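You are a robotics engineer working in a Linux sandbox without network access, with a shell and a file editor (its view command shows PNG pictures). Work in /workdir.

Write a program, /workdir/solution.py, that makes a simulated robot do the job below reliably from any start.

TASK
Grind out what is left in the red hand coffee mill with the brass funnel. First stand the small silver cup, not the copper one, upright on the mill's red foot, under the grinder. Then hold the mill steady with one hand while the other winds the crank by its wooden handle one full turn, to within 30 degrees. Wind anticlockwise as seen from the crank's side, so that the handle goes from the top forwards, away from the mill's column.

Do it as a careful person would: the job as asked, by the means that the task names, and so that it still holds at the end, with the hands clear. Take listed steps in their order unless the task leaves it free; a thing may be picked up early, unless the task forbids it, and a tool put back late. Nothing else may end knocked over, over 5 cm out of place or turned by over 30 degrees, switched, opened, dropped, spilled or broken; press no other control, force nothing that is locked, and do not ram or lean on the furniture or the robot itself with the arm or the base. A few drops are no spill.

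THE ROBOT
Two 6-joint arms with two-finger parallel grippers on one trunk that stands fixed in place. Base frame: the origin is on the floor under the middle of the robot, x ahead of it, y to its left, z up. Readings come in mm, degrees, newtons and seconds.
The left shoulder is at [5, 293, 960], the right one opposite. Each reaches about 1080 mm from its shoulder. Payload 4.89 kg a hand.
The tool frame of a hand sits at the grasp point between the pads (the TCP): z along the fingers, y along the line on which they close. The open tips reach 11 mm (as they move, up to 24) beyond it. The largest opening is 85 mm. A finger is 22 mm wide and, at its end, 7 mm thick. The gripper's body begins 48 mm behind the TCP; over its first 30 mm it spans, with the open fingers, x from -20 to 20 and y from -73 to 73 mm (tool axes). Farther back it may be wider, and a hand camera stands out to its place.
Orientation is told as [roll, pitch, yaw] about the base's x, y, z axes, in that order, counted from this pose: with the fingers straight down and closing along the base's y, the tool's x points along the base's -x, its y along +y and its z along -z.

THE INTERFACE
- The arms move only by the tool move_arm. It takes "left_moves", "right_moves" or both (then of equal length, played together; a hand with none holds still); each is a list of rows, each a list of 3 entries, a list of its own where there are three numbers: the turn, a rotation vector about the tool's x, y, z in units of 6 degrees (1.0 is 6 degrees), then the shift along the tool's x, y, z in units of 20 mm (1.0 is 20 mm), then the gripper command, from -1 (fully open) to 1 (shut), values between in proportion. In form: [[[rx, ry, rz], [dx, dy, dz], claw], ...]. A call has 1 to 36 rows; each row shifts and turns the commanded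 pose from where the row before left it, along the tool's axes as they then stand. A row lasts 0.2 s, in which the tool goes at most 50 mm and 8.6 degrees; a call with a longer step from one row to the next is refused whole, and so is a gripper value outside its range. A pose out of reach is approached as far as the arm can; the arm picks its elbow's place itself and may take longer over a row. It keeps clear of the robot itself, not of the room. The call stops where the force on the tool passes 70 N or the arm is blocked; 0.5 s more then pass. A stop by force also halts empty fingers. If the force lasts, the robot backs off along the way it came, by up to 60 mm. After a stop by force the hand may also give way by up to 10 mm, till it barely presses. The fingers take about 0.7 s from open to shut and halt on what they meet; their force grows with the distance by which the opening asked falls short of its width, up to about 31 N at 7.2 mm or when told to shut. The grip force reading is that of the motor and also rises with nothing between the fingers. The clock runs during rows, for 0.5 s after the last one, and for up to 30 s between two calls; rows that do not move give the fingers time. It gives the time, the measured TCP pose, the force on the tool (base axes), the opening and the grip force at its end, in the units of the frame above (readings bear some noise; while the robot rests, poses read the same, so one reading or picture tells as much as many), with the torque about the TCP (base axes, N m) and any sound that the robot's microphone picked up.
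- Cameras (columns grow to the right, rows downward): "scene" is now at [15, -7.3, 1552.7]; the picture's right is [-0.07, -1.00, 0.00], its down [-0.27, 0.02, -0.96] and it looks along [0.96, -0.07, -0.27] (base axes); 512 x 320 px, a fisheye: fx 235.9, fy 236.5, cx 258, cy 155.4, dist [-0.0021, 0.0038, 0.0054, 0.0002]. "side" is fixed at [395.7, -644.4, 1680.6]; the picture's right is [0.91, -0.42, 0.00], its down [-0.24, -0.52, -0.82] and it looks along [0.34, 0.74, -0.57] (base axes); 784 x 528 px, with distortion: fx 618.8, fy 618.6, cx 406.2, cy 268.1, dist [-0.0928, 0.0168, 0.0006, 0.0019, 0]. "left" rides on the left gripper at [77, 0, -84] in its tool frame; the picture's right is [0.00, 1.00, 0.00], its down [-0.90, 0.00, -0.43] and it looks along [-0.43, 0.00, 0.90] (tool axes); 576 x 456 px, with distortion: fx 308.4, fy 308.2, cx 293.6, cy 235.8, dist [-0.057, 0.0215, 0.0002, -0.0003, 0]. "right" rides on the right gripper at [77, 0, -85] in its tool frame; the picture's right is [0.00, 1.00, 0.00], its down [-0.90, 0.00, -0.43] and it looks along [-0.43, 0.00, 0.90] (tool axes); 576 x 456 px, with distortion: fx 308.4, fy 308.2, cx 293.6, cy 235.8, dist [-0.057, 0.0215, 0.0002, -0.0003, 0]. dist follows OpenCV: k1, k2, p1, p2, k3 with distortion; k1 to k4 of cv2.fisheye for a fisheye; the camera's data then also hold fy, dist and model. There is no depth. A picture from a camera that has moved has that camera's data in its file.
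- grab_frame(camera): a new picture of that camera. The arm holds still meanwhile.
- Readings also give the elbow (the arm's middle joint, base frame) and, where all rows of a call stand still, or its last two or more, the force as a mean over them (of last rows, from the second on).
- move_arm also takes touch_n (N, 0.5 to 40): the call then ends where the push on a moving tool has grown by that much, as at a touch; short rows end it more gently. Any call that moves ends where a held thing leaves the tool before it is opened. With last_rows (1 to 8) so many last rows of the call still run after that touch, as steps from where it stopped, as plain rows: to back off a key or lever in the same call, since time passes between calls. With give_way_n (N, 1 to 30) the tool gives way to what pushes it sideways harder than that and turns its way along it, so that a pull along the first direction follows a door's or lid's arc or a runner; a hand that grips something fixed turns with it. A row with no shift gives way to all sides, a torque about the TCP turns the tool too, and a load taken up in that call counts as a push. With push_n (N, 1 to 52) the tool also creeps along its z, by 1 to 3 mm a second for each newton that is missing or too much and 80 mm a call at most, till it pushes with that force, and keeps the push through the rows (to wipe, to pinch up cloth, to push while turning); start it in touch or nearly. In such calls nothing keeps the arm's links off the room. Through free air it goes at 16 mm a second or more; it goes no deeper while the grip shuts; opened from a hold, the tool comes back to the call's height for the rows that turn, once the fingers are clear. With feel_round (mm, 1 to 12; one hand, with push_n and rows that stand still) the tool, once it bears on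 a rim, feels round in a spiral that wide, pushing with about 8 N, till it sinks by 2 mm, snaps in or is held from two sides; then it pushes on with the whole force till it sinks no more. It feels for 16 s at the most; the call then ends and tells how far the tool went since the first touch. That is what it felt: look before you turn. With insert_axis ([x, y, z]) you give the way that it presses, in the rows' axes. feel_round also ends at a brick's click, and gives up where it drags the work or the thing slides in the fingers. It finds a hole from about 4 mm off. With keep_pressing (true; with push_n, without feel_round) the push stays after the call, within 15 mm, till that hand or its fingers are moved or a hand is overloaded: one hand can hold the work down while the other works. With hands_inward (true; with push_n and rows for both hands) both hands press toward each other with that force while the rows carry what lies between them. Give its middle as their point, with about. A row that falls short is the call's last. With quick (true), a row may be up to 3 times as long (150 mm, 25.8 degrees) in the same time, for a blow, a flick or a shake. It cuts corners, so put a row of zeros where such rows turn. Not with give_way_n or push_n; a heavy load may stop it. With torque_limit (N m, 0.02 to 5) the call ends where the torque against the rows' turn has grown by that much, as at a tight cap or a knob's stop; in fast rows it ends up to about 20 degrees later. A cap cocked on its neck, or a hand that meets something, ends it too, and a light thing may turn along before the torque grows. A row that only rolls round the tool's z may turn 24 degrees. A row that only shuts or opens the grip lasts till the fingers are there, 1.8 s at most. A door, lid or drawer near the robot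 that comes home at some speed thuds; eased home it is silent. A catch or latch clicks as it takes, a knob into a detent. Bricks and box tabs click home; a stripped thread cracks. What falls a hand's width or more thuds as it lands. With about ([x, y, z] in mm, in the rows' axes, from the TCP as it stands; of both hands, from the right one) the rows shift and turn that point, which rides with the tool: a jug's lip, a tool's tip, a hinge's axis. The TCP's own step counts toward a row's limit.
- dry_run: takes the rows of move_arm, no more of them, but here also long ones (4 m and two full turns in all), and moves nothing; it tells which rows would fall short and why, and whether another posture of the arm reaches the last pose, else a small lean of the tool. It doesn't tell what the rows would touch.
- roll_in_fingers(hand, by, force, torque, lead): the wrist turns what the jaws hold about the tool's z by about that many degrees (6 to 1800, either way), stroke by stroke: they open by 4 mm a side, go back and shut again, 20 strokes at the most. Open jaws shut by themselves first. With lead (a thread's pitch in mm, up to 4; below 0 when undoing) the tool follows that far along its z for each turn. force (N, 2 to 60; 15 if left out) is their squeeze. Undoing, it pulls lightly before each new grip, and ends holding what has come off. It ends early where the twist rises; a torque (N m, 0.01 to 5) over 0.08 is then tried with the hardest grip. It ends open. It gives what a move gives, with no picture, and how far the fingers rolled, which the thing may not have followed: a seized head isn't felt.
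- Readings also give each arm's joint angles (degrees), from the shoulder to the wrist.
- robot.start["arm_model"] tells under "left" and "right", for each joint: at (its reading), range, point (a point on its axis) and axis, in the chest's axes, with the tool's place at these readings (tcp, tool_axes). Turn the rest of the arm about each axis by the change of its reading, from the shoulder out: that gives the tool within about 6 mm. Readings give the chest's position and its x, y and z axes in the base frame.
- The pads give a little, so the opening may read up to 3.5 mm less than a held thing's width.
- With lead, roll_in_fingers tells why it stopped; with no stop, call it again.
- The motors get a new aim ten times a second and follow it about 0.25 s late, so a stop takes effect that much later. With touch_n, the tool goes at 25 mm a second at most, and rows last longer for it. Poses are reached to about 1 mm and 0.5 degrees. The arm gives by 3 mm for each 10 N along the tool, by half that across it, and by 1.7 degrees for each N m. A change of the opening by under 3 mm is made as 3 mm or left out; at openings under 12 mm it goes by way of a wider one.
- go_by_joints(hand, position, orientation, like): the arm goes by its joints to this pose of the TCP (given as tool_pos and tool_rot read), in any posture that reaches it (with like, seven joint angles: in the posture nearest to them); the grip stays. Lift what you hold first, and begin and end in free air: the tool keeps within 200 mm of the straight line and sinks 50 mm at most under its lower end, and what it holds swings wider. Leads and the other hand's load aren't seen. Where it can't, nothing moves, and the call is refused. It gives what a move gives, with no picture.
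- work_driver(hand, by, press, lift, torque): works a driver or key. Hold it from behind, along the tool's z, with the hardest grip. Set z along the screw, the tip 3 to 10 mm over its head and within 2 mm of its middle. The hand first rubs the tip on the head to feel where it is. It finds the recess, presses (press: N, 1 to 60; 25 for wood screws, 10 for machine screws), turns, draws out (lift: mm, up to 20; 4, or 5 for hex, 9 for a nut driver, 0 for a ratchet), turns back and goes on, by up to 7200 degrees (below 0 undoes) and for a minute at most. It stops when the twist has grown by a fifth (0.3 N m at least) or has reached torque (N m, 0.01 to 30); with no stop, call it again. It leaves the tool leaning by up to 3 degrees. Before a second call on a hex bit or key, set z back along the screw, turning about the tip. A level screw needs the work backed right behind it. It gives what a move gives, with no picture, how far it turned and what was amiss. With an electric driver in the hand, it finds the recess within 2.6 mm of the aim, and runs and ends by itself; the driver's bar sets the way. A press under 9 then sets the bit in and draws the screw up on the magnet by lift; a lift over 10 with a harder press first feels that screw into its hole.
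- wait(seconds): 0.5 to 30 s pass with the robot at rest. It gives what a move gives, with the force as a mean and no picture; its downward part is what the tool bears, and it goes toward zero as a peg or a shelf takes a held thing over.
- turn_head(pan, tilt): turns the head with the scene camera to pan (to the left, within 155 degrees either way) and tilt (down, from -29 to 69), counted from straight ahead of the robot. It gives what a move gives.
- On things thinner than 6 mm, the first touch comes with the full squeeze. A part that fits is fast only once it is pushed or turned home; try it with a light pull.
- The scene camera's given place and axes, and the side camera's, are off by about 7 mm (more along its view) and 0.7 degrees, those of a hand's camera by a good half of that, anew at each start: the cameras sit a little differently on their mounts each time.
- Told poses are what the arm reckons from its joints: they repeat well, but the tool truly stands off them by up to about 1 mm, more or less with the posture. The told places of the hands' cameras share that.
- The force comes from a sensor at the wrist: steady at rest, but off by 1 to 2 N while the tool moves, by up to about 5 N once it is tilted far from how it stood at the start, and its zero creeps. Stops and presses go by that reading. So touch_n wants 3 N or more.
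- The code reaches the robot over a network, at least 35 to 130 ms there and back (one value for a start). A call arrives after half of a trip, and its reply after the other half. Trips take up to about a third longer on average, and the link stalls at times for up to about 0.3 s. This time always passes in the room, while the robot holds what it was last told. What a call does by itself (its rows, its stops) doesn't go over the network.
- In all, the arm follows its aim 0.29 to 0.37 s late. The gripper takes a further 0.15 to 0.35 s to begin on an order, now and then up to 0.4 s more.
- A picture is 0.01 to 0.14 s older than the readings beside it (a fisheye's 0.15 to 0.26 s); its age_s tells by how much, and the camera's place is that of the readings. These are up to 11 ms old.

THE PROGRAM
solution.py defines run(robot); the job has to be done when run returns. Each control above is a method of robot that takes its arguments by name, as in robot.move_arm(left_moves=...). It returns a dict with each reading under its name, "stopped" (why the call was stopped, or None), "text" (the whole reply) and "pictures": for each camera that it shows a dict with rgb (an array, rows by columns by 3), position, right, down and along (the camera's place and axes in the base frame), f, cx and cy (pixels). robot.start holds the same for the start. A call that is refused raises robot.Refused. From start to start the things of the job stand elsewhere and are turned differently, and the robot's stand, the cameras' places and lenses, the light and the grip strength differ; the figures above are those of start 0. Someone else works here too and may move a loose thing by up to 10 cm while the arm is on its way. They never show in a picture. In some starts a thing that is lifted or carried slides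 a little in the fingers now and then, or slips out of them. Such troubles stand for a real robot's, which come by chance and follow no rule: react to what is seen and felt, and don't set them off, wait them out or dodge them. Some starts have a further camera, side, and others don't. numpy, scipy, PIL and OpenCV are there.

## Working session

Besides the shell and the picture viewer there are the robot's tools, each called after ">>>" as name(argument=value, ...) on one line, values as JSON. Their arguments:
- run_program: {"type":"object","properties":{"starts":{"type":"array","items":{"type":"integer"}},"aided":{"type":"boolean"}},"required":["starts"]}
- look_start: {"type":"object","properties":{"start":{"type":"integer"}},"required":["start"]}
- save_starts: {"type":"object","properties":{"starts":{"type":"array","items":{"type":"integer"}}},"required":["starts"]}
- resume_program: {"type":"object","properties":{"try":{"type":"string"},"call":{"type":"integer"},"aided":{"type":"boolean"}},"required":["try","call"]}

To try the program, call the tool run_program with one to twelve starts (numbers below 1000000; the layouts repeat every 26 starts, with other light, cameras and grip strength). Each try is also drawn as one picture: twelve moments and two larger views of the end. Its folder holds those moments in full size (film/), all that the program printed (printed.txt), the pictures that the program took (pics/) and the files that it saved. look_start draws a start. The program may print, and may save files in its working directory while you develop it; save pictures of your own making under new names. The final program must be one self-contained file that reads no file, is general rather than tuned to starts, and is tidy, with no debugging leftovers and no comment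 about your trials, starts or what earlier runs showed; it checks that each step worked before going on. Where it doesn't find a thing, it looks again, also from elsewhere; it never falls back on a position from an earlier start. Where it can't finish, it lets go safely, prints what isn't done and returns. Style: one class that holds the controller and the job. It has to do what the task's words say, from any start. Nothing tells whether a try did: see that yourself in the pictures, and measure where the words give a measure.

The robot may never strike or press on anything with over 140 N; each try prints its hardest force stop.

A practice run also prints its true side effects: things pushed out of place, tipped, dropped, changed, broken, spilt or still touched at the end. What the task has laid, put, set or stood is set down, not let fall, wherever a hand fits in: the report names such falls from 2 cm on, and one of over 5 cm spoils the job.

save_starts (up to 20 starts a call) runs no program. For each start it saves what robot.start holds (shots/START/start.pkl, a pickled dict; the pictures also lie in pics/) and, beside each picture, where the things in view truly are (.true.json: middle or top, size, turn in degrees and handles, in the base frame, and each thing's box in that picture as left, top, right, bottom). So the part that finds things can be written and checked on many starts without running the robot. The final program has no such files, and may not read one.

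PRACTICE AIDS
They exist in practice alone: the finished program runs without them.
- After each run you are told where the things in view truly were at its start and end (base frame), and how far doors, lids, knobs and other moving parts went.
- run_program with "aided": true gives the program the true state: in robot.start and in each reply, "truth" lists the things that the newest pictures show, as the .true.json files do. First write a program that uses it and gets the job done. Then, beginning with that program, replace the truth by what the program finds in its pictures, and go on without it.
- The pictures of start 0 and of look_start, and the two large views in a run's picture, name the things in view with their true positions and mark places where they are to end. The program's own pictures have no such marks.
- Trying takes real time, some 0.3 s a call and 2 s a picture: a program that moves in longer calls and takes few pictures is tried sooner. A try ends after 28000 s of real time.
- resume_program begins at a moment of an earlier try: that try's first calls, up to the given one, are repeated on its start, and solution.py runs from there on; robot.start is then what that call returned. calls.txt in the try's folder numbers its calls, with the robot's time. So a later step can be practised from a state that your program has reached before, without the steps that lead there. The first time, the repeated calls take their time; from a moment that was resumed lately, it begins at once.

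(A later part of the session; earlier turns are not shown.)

```bash
cd /workdir && ls && wc -l src/*.py && cat src/0_head.py
```

```text
data
dev
mont.py
pics
runs
shots
solution.py
src
start0
tab.py
v
  312 src/0_head.py
  254 src/1_sight.py
  101 src/2_plan.py
  173 src/3_control.py
  162 src/4_see.py
  249 src/5_plans.py
  198 src/6_act.py
 1449 total
"""Stand the silver cup under the coffee mill, steady the mill and wind its crank once round.

Lengths are in mm and angles in degrees (joint angles in radians).  The mill's own frame stands
on the worktop under the spout, with x along the crank's axle and y toward the column.
"""
import itertools

import cv2
import numpy as np
from scipy import ndimage, optimize, sparse
from scipy.sparse import csgraph
from scipy.spatial.transform import Rotation

HANDS = ("left", "right")
OTHER = {"left": "right", "right": "left"}
UP = np.array([0.0, 0.0, 1.0])
ROUNDS = 5

# The left arm; the right one is its mirror image.
MIRROR = np.array([1.0, -1.0, 1.0])
ARM_BASE = np.array([60.0, 420.0, 960.0])
UPPER_ARM, FOREARM, WRIST_ASIDE, WRIST, TOOL = 425.0, 392.0, 134.0, 100.0, 242.0
JOINT_LOW = np.radians([-120, -85, 14, -58, 18, -168])
JOINT_HIGH = np.radians([120, 100, 156, 262, 162, 168])
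JOINT_REACH = np.array([700.0, 700.0, 500.0, 300.0, 250.0, 100.0])
PARKED = np.radians([-15, -25, 85, 70, 90, 0])
TOOL_DOWN = np.diag([-1.0, 1.0, -1.0])
OPEN = 85.0
LENS_PLACE, LENS_TILT = np.array([77.0, 0.0, -84.5]), 25.5

# The kitchen: a worktop of standard height with wall cupboards over its rear half.
WORKTOP, WORKTOP_DEPTH, EDGE_THICKNESS = 915.0, 635.0, 38.0
CUPBOARD_ABOVE, CUPBOARD_BEHIND, TALLEST = 520.0, 250.0, 430.0
CELL, MAP_FROM, MAP_TO = 10.0, np.array([-100.0, -650.0, 0.0]), np.array([650.0, 850.0, 560.0])

# Where the survey looks from: the hand, how far left of the mill, the aim (depth, left), the roll, high or low.
SURVEY = [("left", 600, (150, 380), 0, 0), ("left", 430, (170, 400), 70, 1), ("left", 300, (130, 200), 0, 0),
          ("left", 170, (170, 120), -70, 1), ("left", 20, (150, 80), 0, 0), ("right", -400, (150, -180), 0, 0),
          ("right", -230, (170, -200), 70, 1), ("right", -120, (130, -80), 0, 0), ("right", 0, (170, -40), -70, 1),
          ("right", 150, (200, -20), 0, 1)]

# The mill and the cup, with heights counted from the worktop.
FOOT_TOP, AXLE, THROW, HANDLE_GRIP = 14.0, 157.0, 75.0, 124.0
CARRY, PUSH_OPENING, PINCH_OPENING = 11.0, 34.0, 28.0
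HANDLE_WIDTH, REGRIP, NOTCH, DRAW_BACK = 22.5, 56.0, 15.0, 65.0
COLUMN_Y, FUNNEL_TOP, FUNNEL_WALL = 80.0, 275.0, 55.0
DRAG_WEIGHTS, LEAST_DEPTH = np.array([1, 1, 1.85]), 50.0
CUP_RADIUS, CUP_BASE_RADIUS, CUP_HEIGHT, RIM_HEIGHT = 40.0, 34.5, 60.0, 61.0


def turn(axis, degrees):
    """Rotation matrices about the axis 'x', 'y' or 'z'."""
    angle = np.radians(np.asarray(degrees, float))
    vectors = angle.reshape(-1, 1) * np.eye(3)["xyz".index(axis)]
    return Rotation.from_rotvec(vectors).as_matrix().reshape(angle.shape + (3, 3))


def pointing(azimuth, pitch, roll=0.0):
    """Tool axes with the fingers along an azimuth and pitched down; unrolled, the camera is underneath."""
    return turn("z", azimuth) @ turn("y", np.subtract(pitch, 90.0)) @ TOOL_DOWN @ turn("z", roll)


def heading(azimuth):
    """Level unit vectors."""
    angle = np.radians(azimuth)
    return np.stack([np.cos(angle), np.sin(angle), 0 * angle], -1)


def bearing(vector):
    return np.degrees(np.arctan2(vector[..., 1], vector[..., 0]))


def wrap(degrees):
    return (degrees + 180.0) % 360.0 - 180.0


def length(vectors):
    return np.sqrt((vectors * vectors).sum(-1))


def forward(hand, joints):
    """Link directions and points of an arm, and its tool pose, for any array of joint angles."""
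    q1, q2, q3, q4, q5, q6 = (joints[..., i, None] for i in range(6))
    out = np.concatenate([np.cos(q1), -np.sin(q1), 0 * q1], -1)
    axle = np.concatenate([np.sin(q1), np.cos(q1), 0 * q1], -1)
    upper = np.sin(q2) * out + np.cos(q2) * UP
    fore = np.sin(q2 + q3) * out + np.cos(q2 + q3) * UP
    dip = q2 + q3 - q4
    link = np.cos(dip) * out - np.sin(dip) * UP
    below = -np.sin(dip) * out - np.cos(dip) * UP
    tool_z = np.sin(q5) * below - np.cos(q5) * axle
    tool_x = -np.cos(q6) * link - np.sin(q6) * (np.sin(q5) * axle + np.cos(q5) * below)
    elbow = ARM_BASE + UPPER_ARM * upper
    wrist = elbow + FOREARM * fore
    centre = wrist - WRIST_ASIDE * axle + WRIST * link
    arm = dict(base=ARM_BASE + 0 * out, axle=axle, upper=upper, fore=fore, link=link, elbow=elbow, wrist=wrist,
               centre=centre, place=centre + TOOL * tool_z, x=tool_x, z=tool_z)
    if hand == "right":
        arm = {name: value * MIRROR for name, value in arm.items()}
    arm["axes"] = np.stack([arm["x"], np.cross(arm["z"], arm["x"]), arm["z"]], -1)
    return arm


def inverse(hand, place, axes):
    """Joint angles for any array of tool poses; the elbow is straight where a pose is out of reach."""
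    mirror = MIRROR if hand == "right" else 1.0
    place, tool_x, tool_z = np.broadcast_arrays(place * mirror, axes[..., 0] * mirror, axes[..., 2] * mirror)
    centre = place - TOOL * tool_z - ARM_BASE
    radius = np.maximum(length(centre[..., :2]), WRIST_ASIDE)
    q1 = -np.arctan2(centre[..., 1], centre[..., 0]) - np.arcsin(WRIST_ASIDE / radius)
    out = np.stack([np.cos(q1), -np.sin(q1), 0 * q1], -1)
    axle = np.stack([np.sin(q1), np.cos(q1), 0 * q1], -1)
    q5 = np.arccos(np.clip(-(tool_z * axle).sum(-1), -1, 1))
    dip = np.arctan2(-(tool_z * out).sum(-1), -tool_z[..., 2])
    link = np.cos(dip)[..., None] * out - np.sin(dip)[..., None] * UP
    q6 = np.arctan2(-(tool_x * np.cross(link, tool_z)).sum(-1), -(tool_x * link).sum(-1))
    wrist = centre - WRIST * link
    ahead, above = (wrist * out).sum(-1), wrist[..., 2]
    bend = (ahead ** 2 + above ** 2 - UPPER_ARM ** 2 - FOREARM ** 2) / (2 * UPPER_ARM * FOREARM)
    q3 = np.arccos(np.clip(bend, -1, 1))
    q2 = np.arctan2(ahead, above) - np.arctan2(FOREARM * np.sin(q3), UPPER_ARM + FOREARM * np.cos(q3))
    q4 = (q2 + q3 - dip + 1.35) % (2 * np.pi) - 1.35
    return np.stack([q1, q2, q3, q4, q5, q6], -1)


def tip_advance(width):
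    """How much farther the fingertips reach at this opening than when fully open."""
    return np.sqrt(57.2 ** 2 - (width / 2 - 4.9) ** 2) - 43.1


def gripper_balls(width):
    """Balls (x, y, z, radius) that cover the gripper in its tool frame: twelve pads' and two fingers' first."""
    half, ahead, shut = width / 2, tip_advance(width), 1 - width / OPEN
    balls = [(x, side * (half + 6), z + ahead, 7) for side in (1, -1) for x in (-5, 5) for z in (5, -7, -19)]
    balls += [(0, side * (half + 10), ahead - 35, 13) for side in (1, -1)]
    for side in (1, -1):
        knuckle = np.array([0, side * (half + 20), ahead - 43, 14])
        driver = np.array([0, side * (58 - 10 * shut), 23 * shut - 84, 14])
        balls += [knuckle, (knuckle + driver) / 2, driver]
        balls += [(x, side * (half - 2 + 8 * shut), ahead - 49, 11) for x in (-9, 9)]
        balls += [(0, side * 15, -69, 21), (0, side * 22, -90, 22)]
        balls += [(-42, side * 7, z, 17) for z in (-94, -110)]
    balls += [(80, 0, -99, 19), (52, 0, -113, 10)]
    balls += [(0, 0, -z, 42) for z in (120, 148, 176, 204, 232, 260)]
    return np.array(balls, float)


def arm_balls(hand, joints, width):
    """Centres and radii of balls that cover a whole arm: the gripper's 40 first, then back to the base."""
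    arm, gripper = forward(hand, joints), gripper_balls(width)
    axle = arm["axle"]
    links = [(arm["centre"] - s * arm["link"], 44) for s in (40, 78, 114)]
    links += [(arm["wrist"] - s * axle, 44) for s in (95, 55, 20, -12)]
    links += [(arm["elbow"] - 7 * axle + s * arm["fore"], 44) for s in np.linspace(350, 60, 7)]
    links += [(arm["elbow"] - s * axle, 62) for s in (20, 85, 150)]
    links += [(arm["base"] - 138 * axle + s * arm["upper"], 56) for s in np.linspace(365, 65, 6)]
    links += [(arm["base"] - s * axle, 65) for s in (150, 75, 0)] + [(arm["base"] - 90 * UP, 70)]
    on_tool = arm["place"][..., None, :] + gripper[:, :3] @ np.swapaxes(arm["axes"], -1, -2)
    centres = np.concatenate([on_tool, np.stack([centre for centre, _ in links], -2)], -2)
    return centres.astype(np.float32), np.array([*gripper[:, 3], *(r for _, r in links)], np.float32)


def ball_gap(centres, radii, others, other_radii):
    """The smallest gap between two sets of balls."""
    squares = ((centres ** 2).sum(-1)[..., :, None] + (others ** 2).sum(-1)[..., None, :]
               - 2 * centres @ np.swapaxes(others, -1, -2))
    return (np.sqrt(np.maximum(squares, 0)) - radii[:, None] - other_radii).min((-1, -2))


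def outside(*excesses):
    """Signed distance from a solid, given how far a point exceeds each of its bounds."""
    beyond = np.sqrt(sum(np.maximum(excess, 0) ** 2 for excess in excesses))
    return beyond + np.minimum(np.maximum.reduce(excesses), 0)


def from_segment(u, v, start, end):
    """Distance of the points (u, v) from a segment in their plane."""
    du, dv = end[0] - start[0], end[1] - start[1]
    share = np.clip(((u - start[0]) * du + (v - start[1]) * dv) / (du * du + dv * dv), 0, 1)
    return np.hypot(u - start[0] - share * du, v - start[1] - share * dv)


def mill_distance(points, crank, handle=True):
    """Distance from the mill of points in its frame; crank is an angle, or None for its whole sweep."""
    x, y, z = points[..., 0], points[..., 1], points[..., 2]
    round_spout, round_axle = np.hypot(x, y), np.hypot(y, z - AXLE)
    parts = [outside(outside(abs(x) - 50, abs(y - 7.5) - 67.5) - 25, z - FOOT_TOP),
             outside(outside(abs(x) - 22, abs(y - COLUMN_Y) - 10) - 8, z - 189),
             outside(abs(x) - 22, abs(y - 50) - 20, abs(z - 169) - 16),
             outside(round_axle - 40, abs(x) - 35),
             outside(round_axle - 7, abs(x - 60) - 26),
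             outside(round_spout - 16, abs(z - 155) - 49),
             from_segment(round_spout, z, (18, 194), (FUNNEL_WALL, 235)) - 4,
             from_segment(round_spout, z, (FUNNEL_WALL, 235), (FUNNEL_WALL, FUNNEL_TOP - 4)) - 5]
    if crank is None:
        parts.append(outside(round_axle - THROW - 12, abs(x - 110) - 37))
    else:
        crank = np.asarray(crank)[..., None] if np.ndim(crank) else crank
        tip = (-THROW * np.sin(np.radians(crank)), AXLE + THROW * np.cos(np.radians(crank)))
        parts.append(outside(from_segment(y, z, (0, AXLE), tip) - 7, abs(x - 79) - 6))
        if handle:
            parts.append(outside(np.hypot(y - tip[0], z - tip[1]) - 12, abs(x - 115) - 32))
    return np.minimum.reduce(parts)


def ring(radius, count=20):
    angle = np.linspace(0, 2 * np.pi, count, endpoint=False)
    return radius * np.stack([np.cos(angle), np.sin(angle)], -1)


def upright(outlines):
    """Corner points of a convex solid from level outlines, given as (points, height)."""
    return np.vstack([np.column_stack([points, np.full(len(points), height)]) for points, height in outlines])


def rounded_box(half_x, y_from, y_to, z_from, z_to, corner):
    arc = ring(corner, 16)
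    middle, half = np.array([0, (y_from + y_to) / 2]), np.array([half_x, (y_to - y_from) / 2]) - corner
    outline = np.vstack([middle + half * sign + arc[(arc * sign >= -1e-9).all(1)]
                         for sign in np.array([(1, 1), (1, -1), (-1, 1), (-1, -1)])])
    return upright([(outline, z_from), (outline, z_to)])


def along_axle(radius, x_from, x_to, z=AXLE):
    return upright([(ring(radius), x_from), (ring(radius), x_to)])[:, [2, 0, 1]] + [0, 0, z]


# Convex pieces of the things as the cameras see them.
RED_BODY = [rounded_box(75, -85, 100, 0, FOOT_TOP, 25), rounded_box(30, 62, 98, FOOT_TOP, 187, 9),
            rounded_box(20, 30, 70, 155, 183, 2), along_axle(39, -35, 35), upright([(ring(15), 107), (ring(15), 130)])]
FUNNEL = upright([(ring(22), 195), (ring(57, 32), 235), (ring(60, 32), FUNNEL_TOP)])
SHAFT = along_axle(5, 35, 75)
CRANK_ARM = rounded_box(5, -6, 6, AXLE - 3, AXLE + THROW + 3, 3) + [78, 0, 0]
HANDLE = along_axle(11.3, 83, 146, AXLE + THROW)
MILL_MARKS = np.vstack([upright([(ring(48, 8), 245), (ring(52, 8), 270)]),
                        rounded_box(66, -76, 91, FOOT_TOP, FOOT_TOP, 20)[:20:2],
                        [(x, 88, z) for x in (-20, 20) for z in (50, 90, 130, 175)]])
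MILL_BOUNDS = np.vstack([RED_BODY[0][20::2], [(x, y, FOOT_TOP) for x in (-75, 75) for y in (-15, 30)],
                         [(0, -85, FOOT_TOP), (0, 100, FOOT_TOP), (0, 100, 180)], FUNNEL[-32::4]])
SPHERE = upright([(ring(np.cos(angle), 10), np.sin(angle)) for angle in np.linspace(-1.3, 1.3, 5)])
CUP = upright([(ring(CUP_BASE_RADIUS, 32), 0), (ring(CUP_RADIUS, 32), CUP_HEIGHT)])


def project(view, points):
    """Pixels of points in a picture; points that the camera cannot see land far outside it."""
    offset = points - view["position"]
    x, y, z = offset @ view["right"], offset @ view["down"], offset @ view["along"]
    k = view["dist"]
    if view["model"] == "fisheye":
        radius = np.hypot(x, y) + 1e-9
        angle = np.arctan2(radius, z)
        square = angle ** 2
        scale = angle * (1 + square * (k[0] + square * (k[1] + square * (k[2] + square * k[3])))) / radius
        u, v = x * scale, y * scale
    else:
        z = np.maximum(z, 1e-2 * np.hypot(x, y) + 1e-6)
        x, y = x / z, y / z
        square = np.minimum(x * x + y * y, 2.5)
        scale = 1 + square * (k[0] + square * (k[1] + square * k[4]))
        u = x * scale + 2 * k[2] * x * y + k[3] * (square + 2 * x * x)
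        v = y * scale + 2 * k[3] * x * y + k[2] * (square + 2 * y * y)
    return np.stack([view["cx"] + view["f"] * u, view["cy"] + view["fy"] * v], -1)


def remounted(view, error):
    """A view whose camera is shifted (mm) and turned (degrees) from where it was told, along its own axes."""
    position, axes = view["told"]
    right, down, along = Rotation.from_rotvec(error[3:], degrees=True).as_matrix().T @ axes
    return dict(view, position=position + error[:3] @ axes, right=right, down=down, along=along)


def sample(image, pixels, fill=0.0):
    """Values of an image at any array of pixels."""
    flat = np.clip(pixels.reshape(-1, 2), -9999, 9999).astype(np.float32)
    padded = np.vstack([flat, np.zeros((-len(flat) % 1024, 2), np.float32)]).reshape(-1, 1024, 2)
    values = cv2.remap(image, padded, None, cv2.INTER_LINEAR, borderValue=(fill,) * 4)
    return values.reshape((-1,) + image.shape[2:])[:len(flat)].reshape(pixels.shape[:-1] + image.shape[2:])


def blur(image, sigma):
    return cv2.GaussianBlur(np.asarray(image, np.float32), (0, 0), sigma)


def ramp(values, low, high):
    return np.clip((values - low) / (high - low), 0, 1)


def grow(mask, radius):
    disc = cv2.getStructuringElement(cv2.MORPH_ELLIPSE, (2 * radius + 1,) * 2)
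    return cv2.dilate(mask.astype(np.uint8), disc) > 0


def silhouette(view, solids, box=None, fine=1):
    """How much of each pixel (of a box: left, top, right, bottom) the convex solids cover."""
    left, top, right, bottom = box or (0, 0, *view["rgb"].shape[1::-1])
    image = np.zeros(((bottom - top) * fine, (right - left) * fine), np.uint8)
    for solid in solids:
        pixels = (np.clip(project(view, solid), -3000, 3000) - (left, top) + 0.5) * fine - 0.5
        cv2.fillConvexPoly(image, cv2.convexHull(np.round(pixels * 16).astype(np.int32)), 255, shift=4)
    return cv2.resize(image, (right - left, bottom - top), interpolation=cv2.INTER_AREA).astype(np.float32) / 255


def placed(points, pose):
    """Points of the mill's frame in the base frame, for any array of poses (x, y, yaw)."""
    x_axis, y_axis = heading(pose[..., 2]), heading(pose[..., 2] + 90)
    return pose * [1, 1, 0] + points[..., :1] * x_axis + points[..., 1:2] * y_axis + (points[..., 2:] + WORKTOP) * UP


def cranked(points, angle):
    """Points of the crank when it is wound by an angle."""
    return (points - AXLE * UP) @ turn("x", angle).T + AXLE * UP
```

```bash
cd /workdir && cat src/1_sight.py
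```

```text
def hues(view, sigma=0.8):
    """How red against green and how green against blue each pixel is, whatever its brightness."""
    logs = np.log(blur(view["rgb"], sigma) + 5)
    return logs[..., :2] - logs[..., 1:]


def paints(view):
    """How much each pixel looks like the mill's red and like its brass."""
    warm, yellow = np.moveaxis(hues(view), -1, 0)
    return ramp(warm - 1.2 * np.maximum(yellow, 0), 0.12, 0.32), ramp(yellow - 1.2 * np.maximum(warm, 0), 0.2, 0.4)


def level_grid(xs, ys):
    return np.stack([*np.meshgrid(xs, ys, indexing="ij"), np.full((len(xs), len(ys)), WORKTOP)], -1)


def spot_mill(view):
    """Where a picture shows a brass funnel over a red drum over a red foot, or None."""
    red, brass = paints(view)
    spots = level_grid(np.arange(-200, 1400, 10.0), np.arange(-1400, 1400, 10.0))

    def cover(paint, radius, height):
        offsets = upright([(ring(radius, 8), height)])
        return sample(paint, project(view, spots[:, :, None] + offsets)).mean(-1)

    score = (cover(brass, 30, 255) * cover(red, 15, AXLE - 10) * cover(red, 58, FOOT_TOP)
             * (1 - cover(red, 150, FOOT_TOP)))
    score = blur(score, 1.0)
    best = np.unravel_index(score.argmax(), score.shape)
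    return spots[best] if score[best] > 0.12 else None


def spot_edge(view, mill):
    """The worktop's front edge near the mill: the bearing into the worktop, and the edge's distance along it."""
    hue = hues(view, 1.2)
    stone = np.median(sample(hue, project(view, mill + upright([(ring(r, 24), 0) for r in (130, 160)]))), 0)
    alike = np.exp(-((hue - stone) ** 2).sum(-1) / 0.15 ** 2).astype(np.float32)
    sideways, depths = np.arange(-450, 451, 15.0), np.arange(-560, 40, 4.0)
    found = []
    for inward in bearing(mill) + np.arange(-75, 76.0):
        points = mill - EDGE_THICKNESS * UP + depths[:, None, None] * heading(inward)
        share = sample(alike, project(view, points + sideways[:, None] * heading(inward + 90)), 0.5).mean(1)
        step = np.convolve(share, np.repeat([1, -1], 8) / 8, "valid")
        found.append((step.max(), inward, mill @ heading(inward) + depths[step.argmax() + 8] - 2))
    step, inward, distance = max(found)
    return (inward, distance) if step > 0.3 else None


def speckles(view, plane):
    """The fine pattern that a picture shows at the points of a plane, and where it shows them."""
    pixels = project(view, plane)
    grey = np.sqrt(sample(view["rgb"], pixels).mean(-1))
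    return blur(grey, 0.8) - blur(grey, 5), sample(view["seen"], pixels) > 0.99


def peak(values):
    """Where a grid of values is highest, to a fraction of a cell; None if that is on its border."""
    i, j = np.unravel_index(values.argmax(), values.shape)
    if not (0 < i < values.shape[0] - 1 and 0 < j < values.shape[1] - 1):
        return None
    lines = values[i - 1:i + 2, j], values[i, j - 1:j + 2]
    return np.array([i, j]) + [(a - c) / (2 * (a - 2 * b + c) - 1e-9) for a, b, c in lines]


def mounting_errors(views, plane, reach, half=13):
    """Each camera's error on its mount, from how the worktop's pattern differs in place between pictures."""
    patterns = [speckles(view, plane) for view in views]
    whole = [ndimage.minimum_filter(seen, 2 * half + 1) for _, seen in patterns]
    cell = np.array([plane[1, 0] - plane[0, 0], plane[0, 1] - plane[0, 0]])
    border = half + reach
    pairs, points = [], []
    for i, j in itertools.product(*(range(border, size - border, 2 * half) for size in plane.shape[:2])):
        for a, b in itertools.combinations([n for n, seen in enumerate(whole) if seen[i, j]], 2):
            match = cv2.matchTemplate(patterns[b][0][i - border:i + border + 1, j - border:j + border + 1],
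                                      patterns[a][0][i - half:i + half + 1, j - half:j + half + 1], cv2.TM_CCOEFF_NORMED)
            found = peak(match) if match.max() > 0.7 else None
            if found is not None:
                pairs.append((a, b))
                points.append((plane[i, j], plane[i, j] + (found - reach) @ cell))
    if len(pairs) < 40:
        return None
    pairs, cameras = np.array(pairs), sorted({view["camera"] for view in views})

    def frames(some):
        return (np.array([view["position"] for view in some])[pairs],
                np.array([[view["right"], view["down"], view["along"]] for view in some])[pairs])

    lenses, axes = frames(views)
    rays = np.einsum("npij,npj->npi", axes, np.array(points) - lenses)

    def misfits(errors):
        lenses, axes = frames([remounted(v, errors.reshape(-1, 6)[cameras.index(v["camera"])]) for v in views])
        sights = np.einsum("npij,npi->npj", axes, rays)
        hits = lenses + sights * ((WORKTOP - lenses[..., 2]) / sights[..., 2])[..., None]
        gaps = (hits[:, 0] - hits[:, 1])[:, :2]
        gaps = gaps / (1 + (length(gaps) / 2)[:, None] ** 2) ** 0.3
        return np.concatenate([gaps.ravel() / 3, errors / np.tile(np.repeat([4, 0.45], 3), len(cameras))])

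    errors = optimize.least_squares(misfits, np.zeros(6 * len(cameras)), diff_step=None, x_scale="jac").x
    return dict(zip(cameras, errors.reshape(-1, 6)))


def outline(view, solids, covers=()):
    """Points on the visible outline of some convex solids, and its outward direction there in the picture."""
    points, normals = [], []
    for solid in solids:
        pixels = np.clip(project(view, solid), -2000, 2000)
        hull = cv2.convexHull(pixels.astype(np.float32), returnPoints=False)[:, 0]
        hull = np.append(hull, hull[0])
        sides = np.diff(pixels[hull], axis=0)
        passed = np.concatenate([[0], np.cumsum(length(sides) + 1e-9)])
        marks = np.arange(0, passed[-1], 3.0)
        points.append(np.stack([np.interp(marks, passed, column) for column in solid[hull].T], -1))
        side = sides[np.searchsorted(passed, marks, "right") - 1]
        normals.append(side[:, ::-1] * [1, -1] / (length(side)[:, None] + 1e-9))
    points, normals = np.vstack(points), np.vstack(normals)
    pixels = project(view, points)
    clear = cv2.erode(view["seen"] * (1 - silhouette(view, covers)), np.ones((7, 7)), borderValue=0)
    keep = (sample(clear, pixels) > 0.9) & (sample(silhouette(view, solids), pixels + 2.5 * normals) < 0.1)
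    return points[keep], normals[keep]


def profiles(image, pixels, normals, reach):
    """An image's values on short lines across an outline, and the offsets at which they lie."""
    offsets = np.arange(-reach, reach + 0.1, 0.5)
    return sample(image, pixels[:, None] + offsets[:, None] * normals[:, None]), offsets


def search_mill(views, near, reach):
    """The pose within reach of a place at which most of the mill falls on its colours in all pictures."""
    offsets = np.arange(-reach, reach + 1, 12.0)
    poses = np.stack(np.meshgrid(near[0] + offsets, near[1] + offsets, np.arange(0, 360.0, 10)), -1).reshape(-1, 3)
    points = placed(MILL_MARKS, poses[:, None])
    score = 0
    for view in views:
        red, brass = paints(view)
        pixels = project(view, points)
        funnel = MILL_MARKS[:, 2] > 200
        for paint, marks in ((brass, funnel), (np.maximum(red, brass), ~funnel)):
            paint = blur(paint * view["seen"] + 0.6 * (1 - view["seen"]), 2)
            score = score + sample(paint, pixels[:, marks], 0.6).sum(-1)
    return poses[score.argmax()]


def fit_mill(views, pose, crank, cup=None):
    """The mill's pose with its outlines drawn onto the edges of its colours, and the share of them that fit."""
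    colours = [paints(view) for view in views]
    pose = np.array(pose, float)
    for reach in (10, 6, 4, 3):
        funnel = placed(FUNNEL, pose)
        covers = [placed(cranked(part, crank), pose) for part in (HANDLE, CRANK_ARM, SHAFT)]
        covers += [] if cup is None else [CUP + cup]
        slopes, gaps, found = [], [], []
        for view, (red, brass) in zip(views, colours):
            for kind, paint, solids, hiding in ((0, red, [placed(part, pose) for part in RED_BODY], [funnel, *covers]),
                                                (1, brass, [funnel], covers)):
                points, normals = outline(view, solids, hiding)
                if len(points) == 0:
                    continue
                pixels = project(view, points)
                values, offsets = profiles(paint, pixels, normals, reach + 1.5)
                fall = values[:, :-6] - values[:, 6:]
                weights = np.maximum(fall - 0.8 * fall.max(1, keepdims=True), 0) + 1e-9
                gaps.append(weights @ offsets[3:-3] / weights.sum(1))
                found.append(fall.max(1) > 0.4)
                swing = np.radians(1) * np.cross(UP, points - [pose[0], pose[1], 0])
                moves = [((project(view, points + shift) - pixels) * normals).sum(1) for shift in (*np.eye(3)[:2], swing)]
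                slopes.append(np.column_stack([*moves, np.tile(np.eye(2)[kind], (len(points), 1))]))
        if sum(map(np.sum, found)) < 30:
            return pose, 0.0
        slopes, gaps, found = map(np.concatenate, (slopes, gaps, found))
        change = np.zeros(5)
        for _ in range(8):
            weighted = slopes.T * found / (1 + ((gaps - slopes @ change) / (reach / 4)) ** 2)
            change = np.linalg.solve(weighted @ slopes + np.diag([0.02, 0.02, 0.1, 5, 5]), weighted @ gaps)
        pose += change[:3]
    return pose, np.mean(found & (abs(gaps - slopes @ change) < 1.5))


def rim_scores(views, plane, stone):
    """How like the middle of the silver cup's rim each point of a plane of 2 mm cells is: edges round a grey inside."""
    u, v = np.meshgrid(*[np.arange(-44, 45, 2.0)] * 2, indexing="ij")
    radius, angle = np.hypot(u, v), np.arctan2(v, u)
    hoop = np.exp(-((radius - CUP_RADIUS + 0.5) / 2) ** 2)
    hoop, disc = hoop / hoop.sum(), (radius < 33) / (radius < 33).sum()
    edges = greys = sights = 0
    for view in views:
        pixels = project(view, plane)
        seen = sample(view["seen"], pixels)
        down, across = np.gradient(blur(np.sqrt(sample(view["rgb"].astype(np.float32), pixels)), 0.7), axis=(0, 1))
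        strength = seen / ((down ** 2 + across ** 2).sum(-1) + 0.06)
        edge = (cv2.filter2D((down ** 2 - across ** 2).sum(-1) * strength, -1, hoop * np.cos(2 * angle))
                + cv2.filter2D((2 * down * across).sum(-1) * strength, -1, hoop * np.sin(2 * angle)))
        warm, yellow = np.moveaxis(sample(hues(view), pixels) - stone[view["camera"]], -1, 0)
        grey = ramp(-yellow, 0, 0.1) * ramp(-warm, -0.2, -0.1) * seen
        sight = cv2.filter2D(seen, -1, hoop)
        edges, sights = edges + edge, sights + sight
        greys = greys + cv2.filter2D(grey, -1, disc) * np.maximum(edge, 0)
    return np.minimum(edges, 1.5 * greys) / (sights + 0.5)


def best_point(plane, scores):
    """The point of a plane with the highest score."""
    cell = peak(np.pad(scores, 1, constant_values=-1)) - 1
    return plane[0, 0] + cell @ [plane[1, 0] - plane[0, 0], plane[0, 1] - plane[0, 0]]


def find_crank(views, pose, stone, near):
    """The crank's angle, within a quarter turn of a guess, at which the pictures show even, pale wood; or None."""
    angles = near + np.arange(-90, 91, 2.0)
    lines = np.array([[(x, y, AXLE + THROW + z) for x in range(92, 141, 4)] for y, z in ring(6, 6)])
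    points = np.array([placed(cranked(lines, angle), pose) for angle in angles])
    score = 0
    for view in views:
        pixels = project(view, points)
        warm, yellow = np.moveaxis(sample(hues(view), pixels).mean(-2) - stone[view["camera"]], -1, 0)
        spread = np.log(sample(view["rgb"], pixels).mean(-1) + 5).std(-1)
        wood = ramp(yellow, -0.03, 0.08) * ramp(-yellow, -0.45, -0.3) * ramp(-warm, -0.32, -0.22)
        score = score + (wood * ramp(-spread, -0.12, -0.05) * sample(view["seen"], pixels).min(-1)).mean(-1)
    score = ndimage.gaussian_filter1d(score, 2)
    best = angles[score.argmax()]
    return best if score.max() > 1.5 * score[abs(angles - best) > 25].max() + 0.3 else None


def bare_worktop(views, plane, stone):
    """For each picture, where on a plane of 2 mm cells it shows the worktop, with the pattern that another one shows."""
    curves = []
    for view in views:
        pattern, seen = speckles(view, plane)
        bends = np.stack([ndimage.gaussian_filter(pattern, 1.7, order) for order in ((2, 0), (0, 2))], -1)
        floor = 0.5 * np.sqrt(blur(bends ** 2, 4))[seen].mean(0)
        curves.append(seen[..., None] * bends / np.sqrt(blur(bends ** 2, 2) + floor ** 2))
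    bare = []
    for view, curve in zip(views, curves):
        agreement = np.max([blur(curve * other, 4).min(-1) for other in curves if other is not curve], 0)
        warm, yellow = np.moveaxis(blur(sample(hues(view), project(view, plane)), 3) - stone[view["camera"]], -1, 0)
        found = (agreement > 0.4) & (abs(warm - 0.06) < 0.12) & (abs(yellow - 0.03) < 0.14)
        labels, _ = ndimage.label(grow(~grow(~found, 3), 3))
        found = (np.bincount(labels.ravel()) > 900)[labels] & (labels > 0)
        glare = grow(sample(view["rgb"], project(view, plane)).min(-1) > 210, 4)
        bare.append(~grow(~grow(found, 6), 6) | glare & ~grow(~grow(found, 14), 14))
    return bare


def without(view, solids):
    """A view in which known solids are masked like the robot's own arms."""
    return dict(view, seen=view["seen"] * ~grow(silhouette(view, solids) > 0, 3))


def mill_solids(pose, crank, foot=True):
    parts = [*RED_BODY[0 if foot else 1:], FUNNEL, SHAFT, cranked(CRANK_ARM, crank), cranked(HANDLE, crank)]
    return [placed(part, pose) for part in parts]
```

```bash
cd /workdir && cat src/2_plan.py src/3_control.py
```

```text
def between(start, end, count):
    return start + np.linspace(0, 1, count)[:, None] * (end - start)


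def shortest_way(nodes, costs, slack, weights, wanted):
    """The cheapest chain of nodes from the first to the second that keeps slack(states) as wanted, or None.

    Near an end that has less slack itself, less is enough.
    """
    ends, checked = np.minimum(slack(nodes[:2]), wanted), set()
    for _ in range(300):
        reach, before = csgraph.dijkstra(costs, indices=1, return_predecessors=True)
        if np.isinf(reach[0]):
            break
        way = [0]
        while way[-1] != 1:
            way.append(before[way[-1]])
        for a, b in zip(way, way[1:]):
            if (a, b) in checked:
                continue
            states = between(nodes[a], nodes[b], int(costs[a, b] / 12))
            from_ends = length((states[:, None] - nodes[:2]) * weights)
            if (slack(states) < np.minimum(wanted, (ends - 2 + 0.1 * from_ends).min(1))).any():
                costs[a, b] = costs[b, a] = np.inf
                break
            checked.add((a, b))
        else:
            return nodes[way]
    return None


def route(start, goal, slack, weights, spread):
    """The corners of a short way between two states, with as much slack as can be had; or None.

    The weights turn a state's change into mm; the way round is sought within about spread mm.
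    """
    random = np.random.default_rng(0)
    for wanted, count in ((25, 150), (8, 250), (0, 400)):
        scatter = random.normal(size=(count, len(start))) * random.uniform(0.1, 1, (count, 1)) * spread / weights
        nodes = between(start, goal, count) + scatter
        nodes = np.vstack([start, goal, nodes[slack(nodes) > wanted]])
        way = shortest_way(nodes, length((nodes[:, None] - nodes) * weights) + 60, slack, weights, wanted)
        if way is not None:
            return way
    return None


def lengthwise(poses, distance):
    """Poses (x, y, yaw) of the mill, shifted along its y."""
    return poses + distance * heading(poses[..., 2] + 90)


def drag_route(ends, pivot, slack):
    """The mill's poses on a way along which it follows a hand as a cart does: it runs and pivots, but hardly skids."""
    ends = lengthwise(ends, pivot)
    xs, ys, yaws = (np.arange(low - spare, high + spare + 1, step)
                    for low, high, spare, step in zip(ends.min(0), ends.max(0), (105, 105, 45), (35, 35, 15)))
    spots, yaws = [*ends[:, :2], *itertools.product(xs, ys)], [*yaws, *ends[:, 2]]
    nodes = np.array([(*spot, yaw) for spot in spots for yaw in yaws])
    nodes = np.vstack([ends, nodes[slack(lengthwise(nodes, -pivot)) > 0]])
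    steps = nodes[:, None] - nodes
    spans, skids = length(steps * DRAG_WEIGHTS), abs((steps * heading(nodes[:, 2])).sum(-1))
    skids = np.maximum(skids, skids.T)
    costs = np.where(skids < 0.3 * spans, spans + skids + 60, np.inf)
    way = shortest_way(nodes, costs, lambda states: slack(lengthwise(states, -pivot)), DRAG_WEIGHTS, 0)
    if way is None:
        return None
    return [lengthwise(between(start, end, 9)[1:], -pivot) for start, end in zip(way, way[1:])]


def drag_grips():
    """Grips so low that the mill slides without tipping: (place, axes, opening before, width, y of its pivot)."""
    found = []
    for pitch, roll in itertools.product((12.0, 22.0), (0, 180)):
        found += [((0, COLUMN_Y + 3, 95), pointing(-90, pitch + 12, roll), OPEN, 60, -65),
                  ((17, COLUMN_Y, 100), pointing(180, pitch, roll), 54, 36, -65),
                  ((-17, COLUMN_Y, 100), pointing(0, pitch, roll), 54, 36, -65),
                  ((0, -24, 142), pointing(90, pitch, roll), OPEN, 70, 140)]
    return [(np.array(place, float), *rest) for place, *rest in found]


def holds():
    """Ways to hold the mill, as (place, axes, opening before, width when held, cost) in its frame."""
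    found = []
    for pitch in np.arange(15.0, 81, 10):
        for height in (110, 140, 168):
            found.append(((0, COLUMN_Y + 3, height), pointing(-90, pitch), OPEN, 60, 0))
        found.append(((-8, COLUMN_Y, 120), pointing(0, pitch), 56, 36, 0))
    for round_rim, pitch, side in itertools.product(np.arange(0.0, 360, 15), (45, 55, 65, 78, 90), (1, -1)):
        axes = pointing(round_rim + 90 * side, pitch)
        found.append((FUNNEL_WALL * heading(round_rim) + (FUNNEL_TOP - 10) * UP - 9 * axes[:, 2], axes, 34, 6, 8))
    return [(np.array(place, float), axes @ turn("z", roll), *rest) for place, axes, *rest in found for roll in (0, 180)]


def handle_grip(wound, roll, tilt):
    """The tool's pose on the handle, in the mill's frame: rolled about the handle and tilted away from its line."""
    axes = turn("x", roll) @ pointing(180.0, tilt)
    middle = (turn("x", wound) @ [HANDLE_GRIP, 0, THROW]) + AXLE * UP
    return middle - 6 * axes[..., 2], axes


class Trouble(Exception):
    """A step did not work."""


class MillJob:
    """The robot's controller and the job that it does."""

    def __init__(self, robot):
        self.robot = robot
        self.now = robot.start
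        self.aim = {hand: self.pose(hand) for hand in HANDS}
        self.opening = dict.fromkeys(HANDS, OPEN)
        self.way_out = dict.fromkeys(HANDS)
        self.mounts = {camera: np.zeros(6) for camera in (*HANDS, "scene")}
        self.stone = {}
        self.corner = self.counter_axes = self.clutter = None
        self.mill = self.home = self.cup = None
        self.crank, self.leeway, self.spread = 0.0, 9.0, 1.0

    # ---- Readings and moves

    def pose(self, hand):
        axes = Rotation.from_euler("xyz", self.now[hand + "_tool_rot"], degrees=True).as_matrix() @ TOOL_DOWN
        return np.array(self.now[hand + "_tool_pos"], float), axes

    def joints(self, hand):
        return inverse(hand, *self.pose(hand))

    def width(self, hand):
        return float(np.clip(self.now[hand + "_width"], 0, OPEN))

    def force(self, hand):
        return np.array(self.now[hand + "_contact_force"], float)

    def move(self, hand, poses, step=20.0, swing=6.0, loaded=False, **options):
        """Take a hand through poses, by at most step mm and swing degrees a row; False if it was stopped."""
        rows, claw = [], 1 - 2 * self.opening[hand] / OPEN
        place, axes = self.aim[hand]
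        for goal, goal_axes in poses:
            spin = Rotation.from_matrix(axes.T @ goal_axes).as_rotvec(degrees=True)
            count = int(max(length(goal - place) / step, length(spin) / swing)) + 1
            for _ in range(count):
                rows.append([(spin / count / 6).tolist(), (axes.T @ (goal - place) / count / 20).tolist(), claw])
                axes = axes @ Rotation.from_rotvec(spin / count, degrees=True).as_matrix()
            place = goal
        for first in range(0, len(rows), 36):
            self.now = self.robot.move_arm(**{hand + "_moves": rows[first:first + 36]}, **options)
            if self.now["stopped"]:
                break
        self.aim[hand] = (place, axes) if loaded and not self.now["stopped"] else self.pose(hand)
        return not self.now["stopped"]

    def grip(self, hand, opening):
        """Drive the fingers to an opening; returns the width at which they come to rest."""
        if opening != self.opening[hand] or abs(self.width(hand) - opening) > 4:
            self.opening[hand] = opening
            self.now = self.robot.move_arm(**{hand + "_moves": [[[0, 0, 0], [0, 0, 0], 1 - 2 * opening / OPEN]]})
        return self.width(hand)

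    def travel(self, hand, goal):
        """Take an empty hand to the given joint angles, round whatever is in its way."""
        for _ in range(3):
            way = route(self.joints(hand), goal, lambda joints: self.slack(hand, joints), JOINT_REACH, 350)
            if way is None:
                break
            if all(self.sweep(hand, start, end) for start, end in zip(way, way[1:])):
                return
        raise Trouble(f"the {hand} arm found no free way")

    def sweep(self, hand, start, end):
        """Move an arm straight by its joints, slowly where there is little room."""
        joints = between(start, end, 60)
        arm = forward(hand, joints)
        pace = 15 + 25 * ramp(ndimage.minimum_filter1d(self.slack(hand, joints), 9), 10, 80)
        rows = np.maximum(length(np.diff(arm["place"], axis=0)) / pace[1:], np.degrees(length(end - start)) / 59 / 8)
        passed = np.concatenate([[0], np.cumsum(rows + 1e-6)])
        shares = np.interp(np.linspace(0, passed[-1], int(passed[-1]) + 2), passed, np.linspace(0, 1, 60))
        arm = forward(hand, start + shares[1:, None] * (end - start))
        return self.move(hand, zip(arm["place"], arm["axes"]), step=45, swing=8.4)

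    def park(self, *hands):
        for hand in hands:
            if abs(self.joints(hand) - PARKED).max() > 0.03:
                self.travel(hand, PARKED)

    def reach(self, hand, places, axes, touch):
        """Feel the way through some places with open fingers, and note it for going back."""
        self.way_out[hand] = self.opening[hand], []
        for place in places:
            start = self.pose(hand)[0]
            arrived = self.move(hand, [(place, axes)], step=10, touch_n=touch)
            self.way_out[hand][1].insert(0, start - self.pose(hand)[0])
            if not arrived:
                raise Trouble(f"the {hand} hand met something on its way")

    def release(self, hand):
        """Open a hand and draw it back from what it held, step by step as it came."""
        if self.way_out[hand] is not None:
            opening, steps = self.way_out[hand]
            self.way_out[hand] = None
            self.grip(hand, opening)
            place, axes = self.aim[hand]
            self.move(hand, [(place + offset, axes) for offset in np.cumsum(steps, 0)], step=10)

    # ---- Room to move

    def on_counter(self, points):
        """Points as depth behind the worktop's edge, distance to the left of the mill and height."""
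        return (points - self.corner) @ self.counter_axes

    def in_mill(self, points, mill=None):
        mill = self.mill if mill is None else mill
        offset, cos, sin = points - mill * [1, 1, 0], np.cos(np.radians(mill[..., 2])), np.sin(np.radians(mill[..., 2]))
        x, y, z = np.moveaxis(offset, -1, 0)
        return np.stack([x * cos + y * sin, y * cos - x * sin, z - WORKTOP], -1)

    def room_distance(self, points):
        """Distance of points from the furniture, the things on the worktop and the robot's mast."""
        from_mast = length(points[..., :2])
        if self.corner is None:
            return np.minimum.reduce([from_mast - 110, 640 - from_mast, points[..., 2] - 1000])
        local = self.on_counter(points)
        depth, aside, height = np.moveaxis(local, -1, 0)
        if self.clutter is None:
            things = outside(20 - depth, height - TALLEST)
        else:
            cells = np.moveaxis((local - MAP_FROM) / CELL, -1, 0)
            things = ndimage.map_coordinates(self.clutter, cells, order=1, mode="nearest")
            things = things + np.maximum(MAP_FROM[0] - depth, 0)
        known = np.maximum(750 - abs(aside - 100), 780 - from_mast)
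        cupboard = outside(CUPBOARD_BEHIND - depth, CUPBOARD_ABOVE - height)
        return np.minimum.reduce([from_mast - 110, things, known, cupboard])

    def slack(self, hand, joints, width=None, other=None, crank="now", mill=None, touch=False, handle=True, cup=True):
        """By how much an arm clears everything, beyond the margins that it should keep, in each posture.

        other is the other arm's (joints, width), or False to leave it out; with touch the pads may meet the mill.
        """
        centres, radii = arm_balls(hand, joints, self.width(hand) if width is None else width)
        moving, sizes = centres[..., :-4, :], radii[:-4]
        on_hand = np.arange(len(sizes)) < 40
        gaps = [self.room_distance(moving) - sizes - np.where(on_hand, 6, 15),
                (moving[..., 2] - WORKTOP - sizes - np.where(on_hand, 5, 15))[..., :-6]]
        if self.mill is not None:
            margins = np.where(on_hand, 3.0, 15.0)
            margins[:14] = -40 if touch else 0
            angle = self.crank if isinstance(crank, str) else crank
            gaps.append(mill_distance(self.in_mill(moving, mill), angle, handle) - sizes - margins)
        if cup and self.cup is not None:
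            offset = moving - self.cup
            gaps.append(outside(length(offset[..., :2]) - CUP_RADIUS, offset[..., 2] - CUP_HEIGHT) - sizes - 4)
        gaps = [gap.min(-1) for gap in gaps]
        gaps.append(ball_gap(centres[..., :36, :], radii[:36], centres[..., 47:, :], radii[47:]) - 15)
        gaps.append(np.minimum(joints - JOINT_LOW, JOINT_HIGH - joints).min(-1) * 600)
        if other is not False:
            other = other or (self.joints(OTHER[hand]), self.width(OTHER[hand]))
            gaps.append(ball_gap(centres, radii, *arm_balls(OTHER[hand], *other)) - 22)
        return np.minimum.reduce(gaps)

    # ---- Looking

    def look(self, camera):
        """A new picture, with the camera's mounting error taken out and the robot's own arms masked."""
        view = dict(self.robot.grab_frame(camera=camera)["pictures"][camera], camera=camera)
        view["told"] = np.array(view["position"], float), np.array([view[k] for k in ("right", "down", "along")], float)
        view = remounted(view, self.mounts[camera])
        centres, radii = map(np.concatenate, zip(*(arm_balls(h, self.joints(h), self.width(h)) for h in HANDS)))
        ahead = (centres - view["position"]) @ view["along"] > radii
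        balls = centres[ahead, None] + (radii[ahead, None, None] + 3) * SPHERE
        view["seen"] = 1 - silhouette(view, balls)
        return view
```

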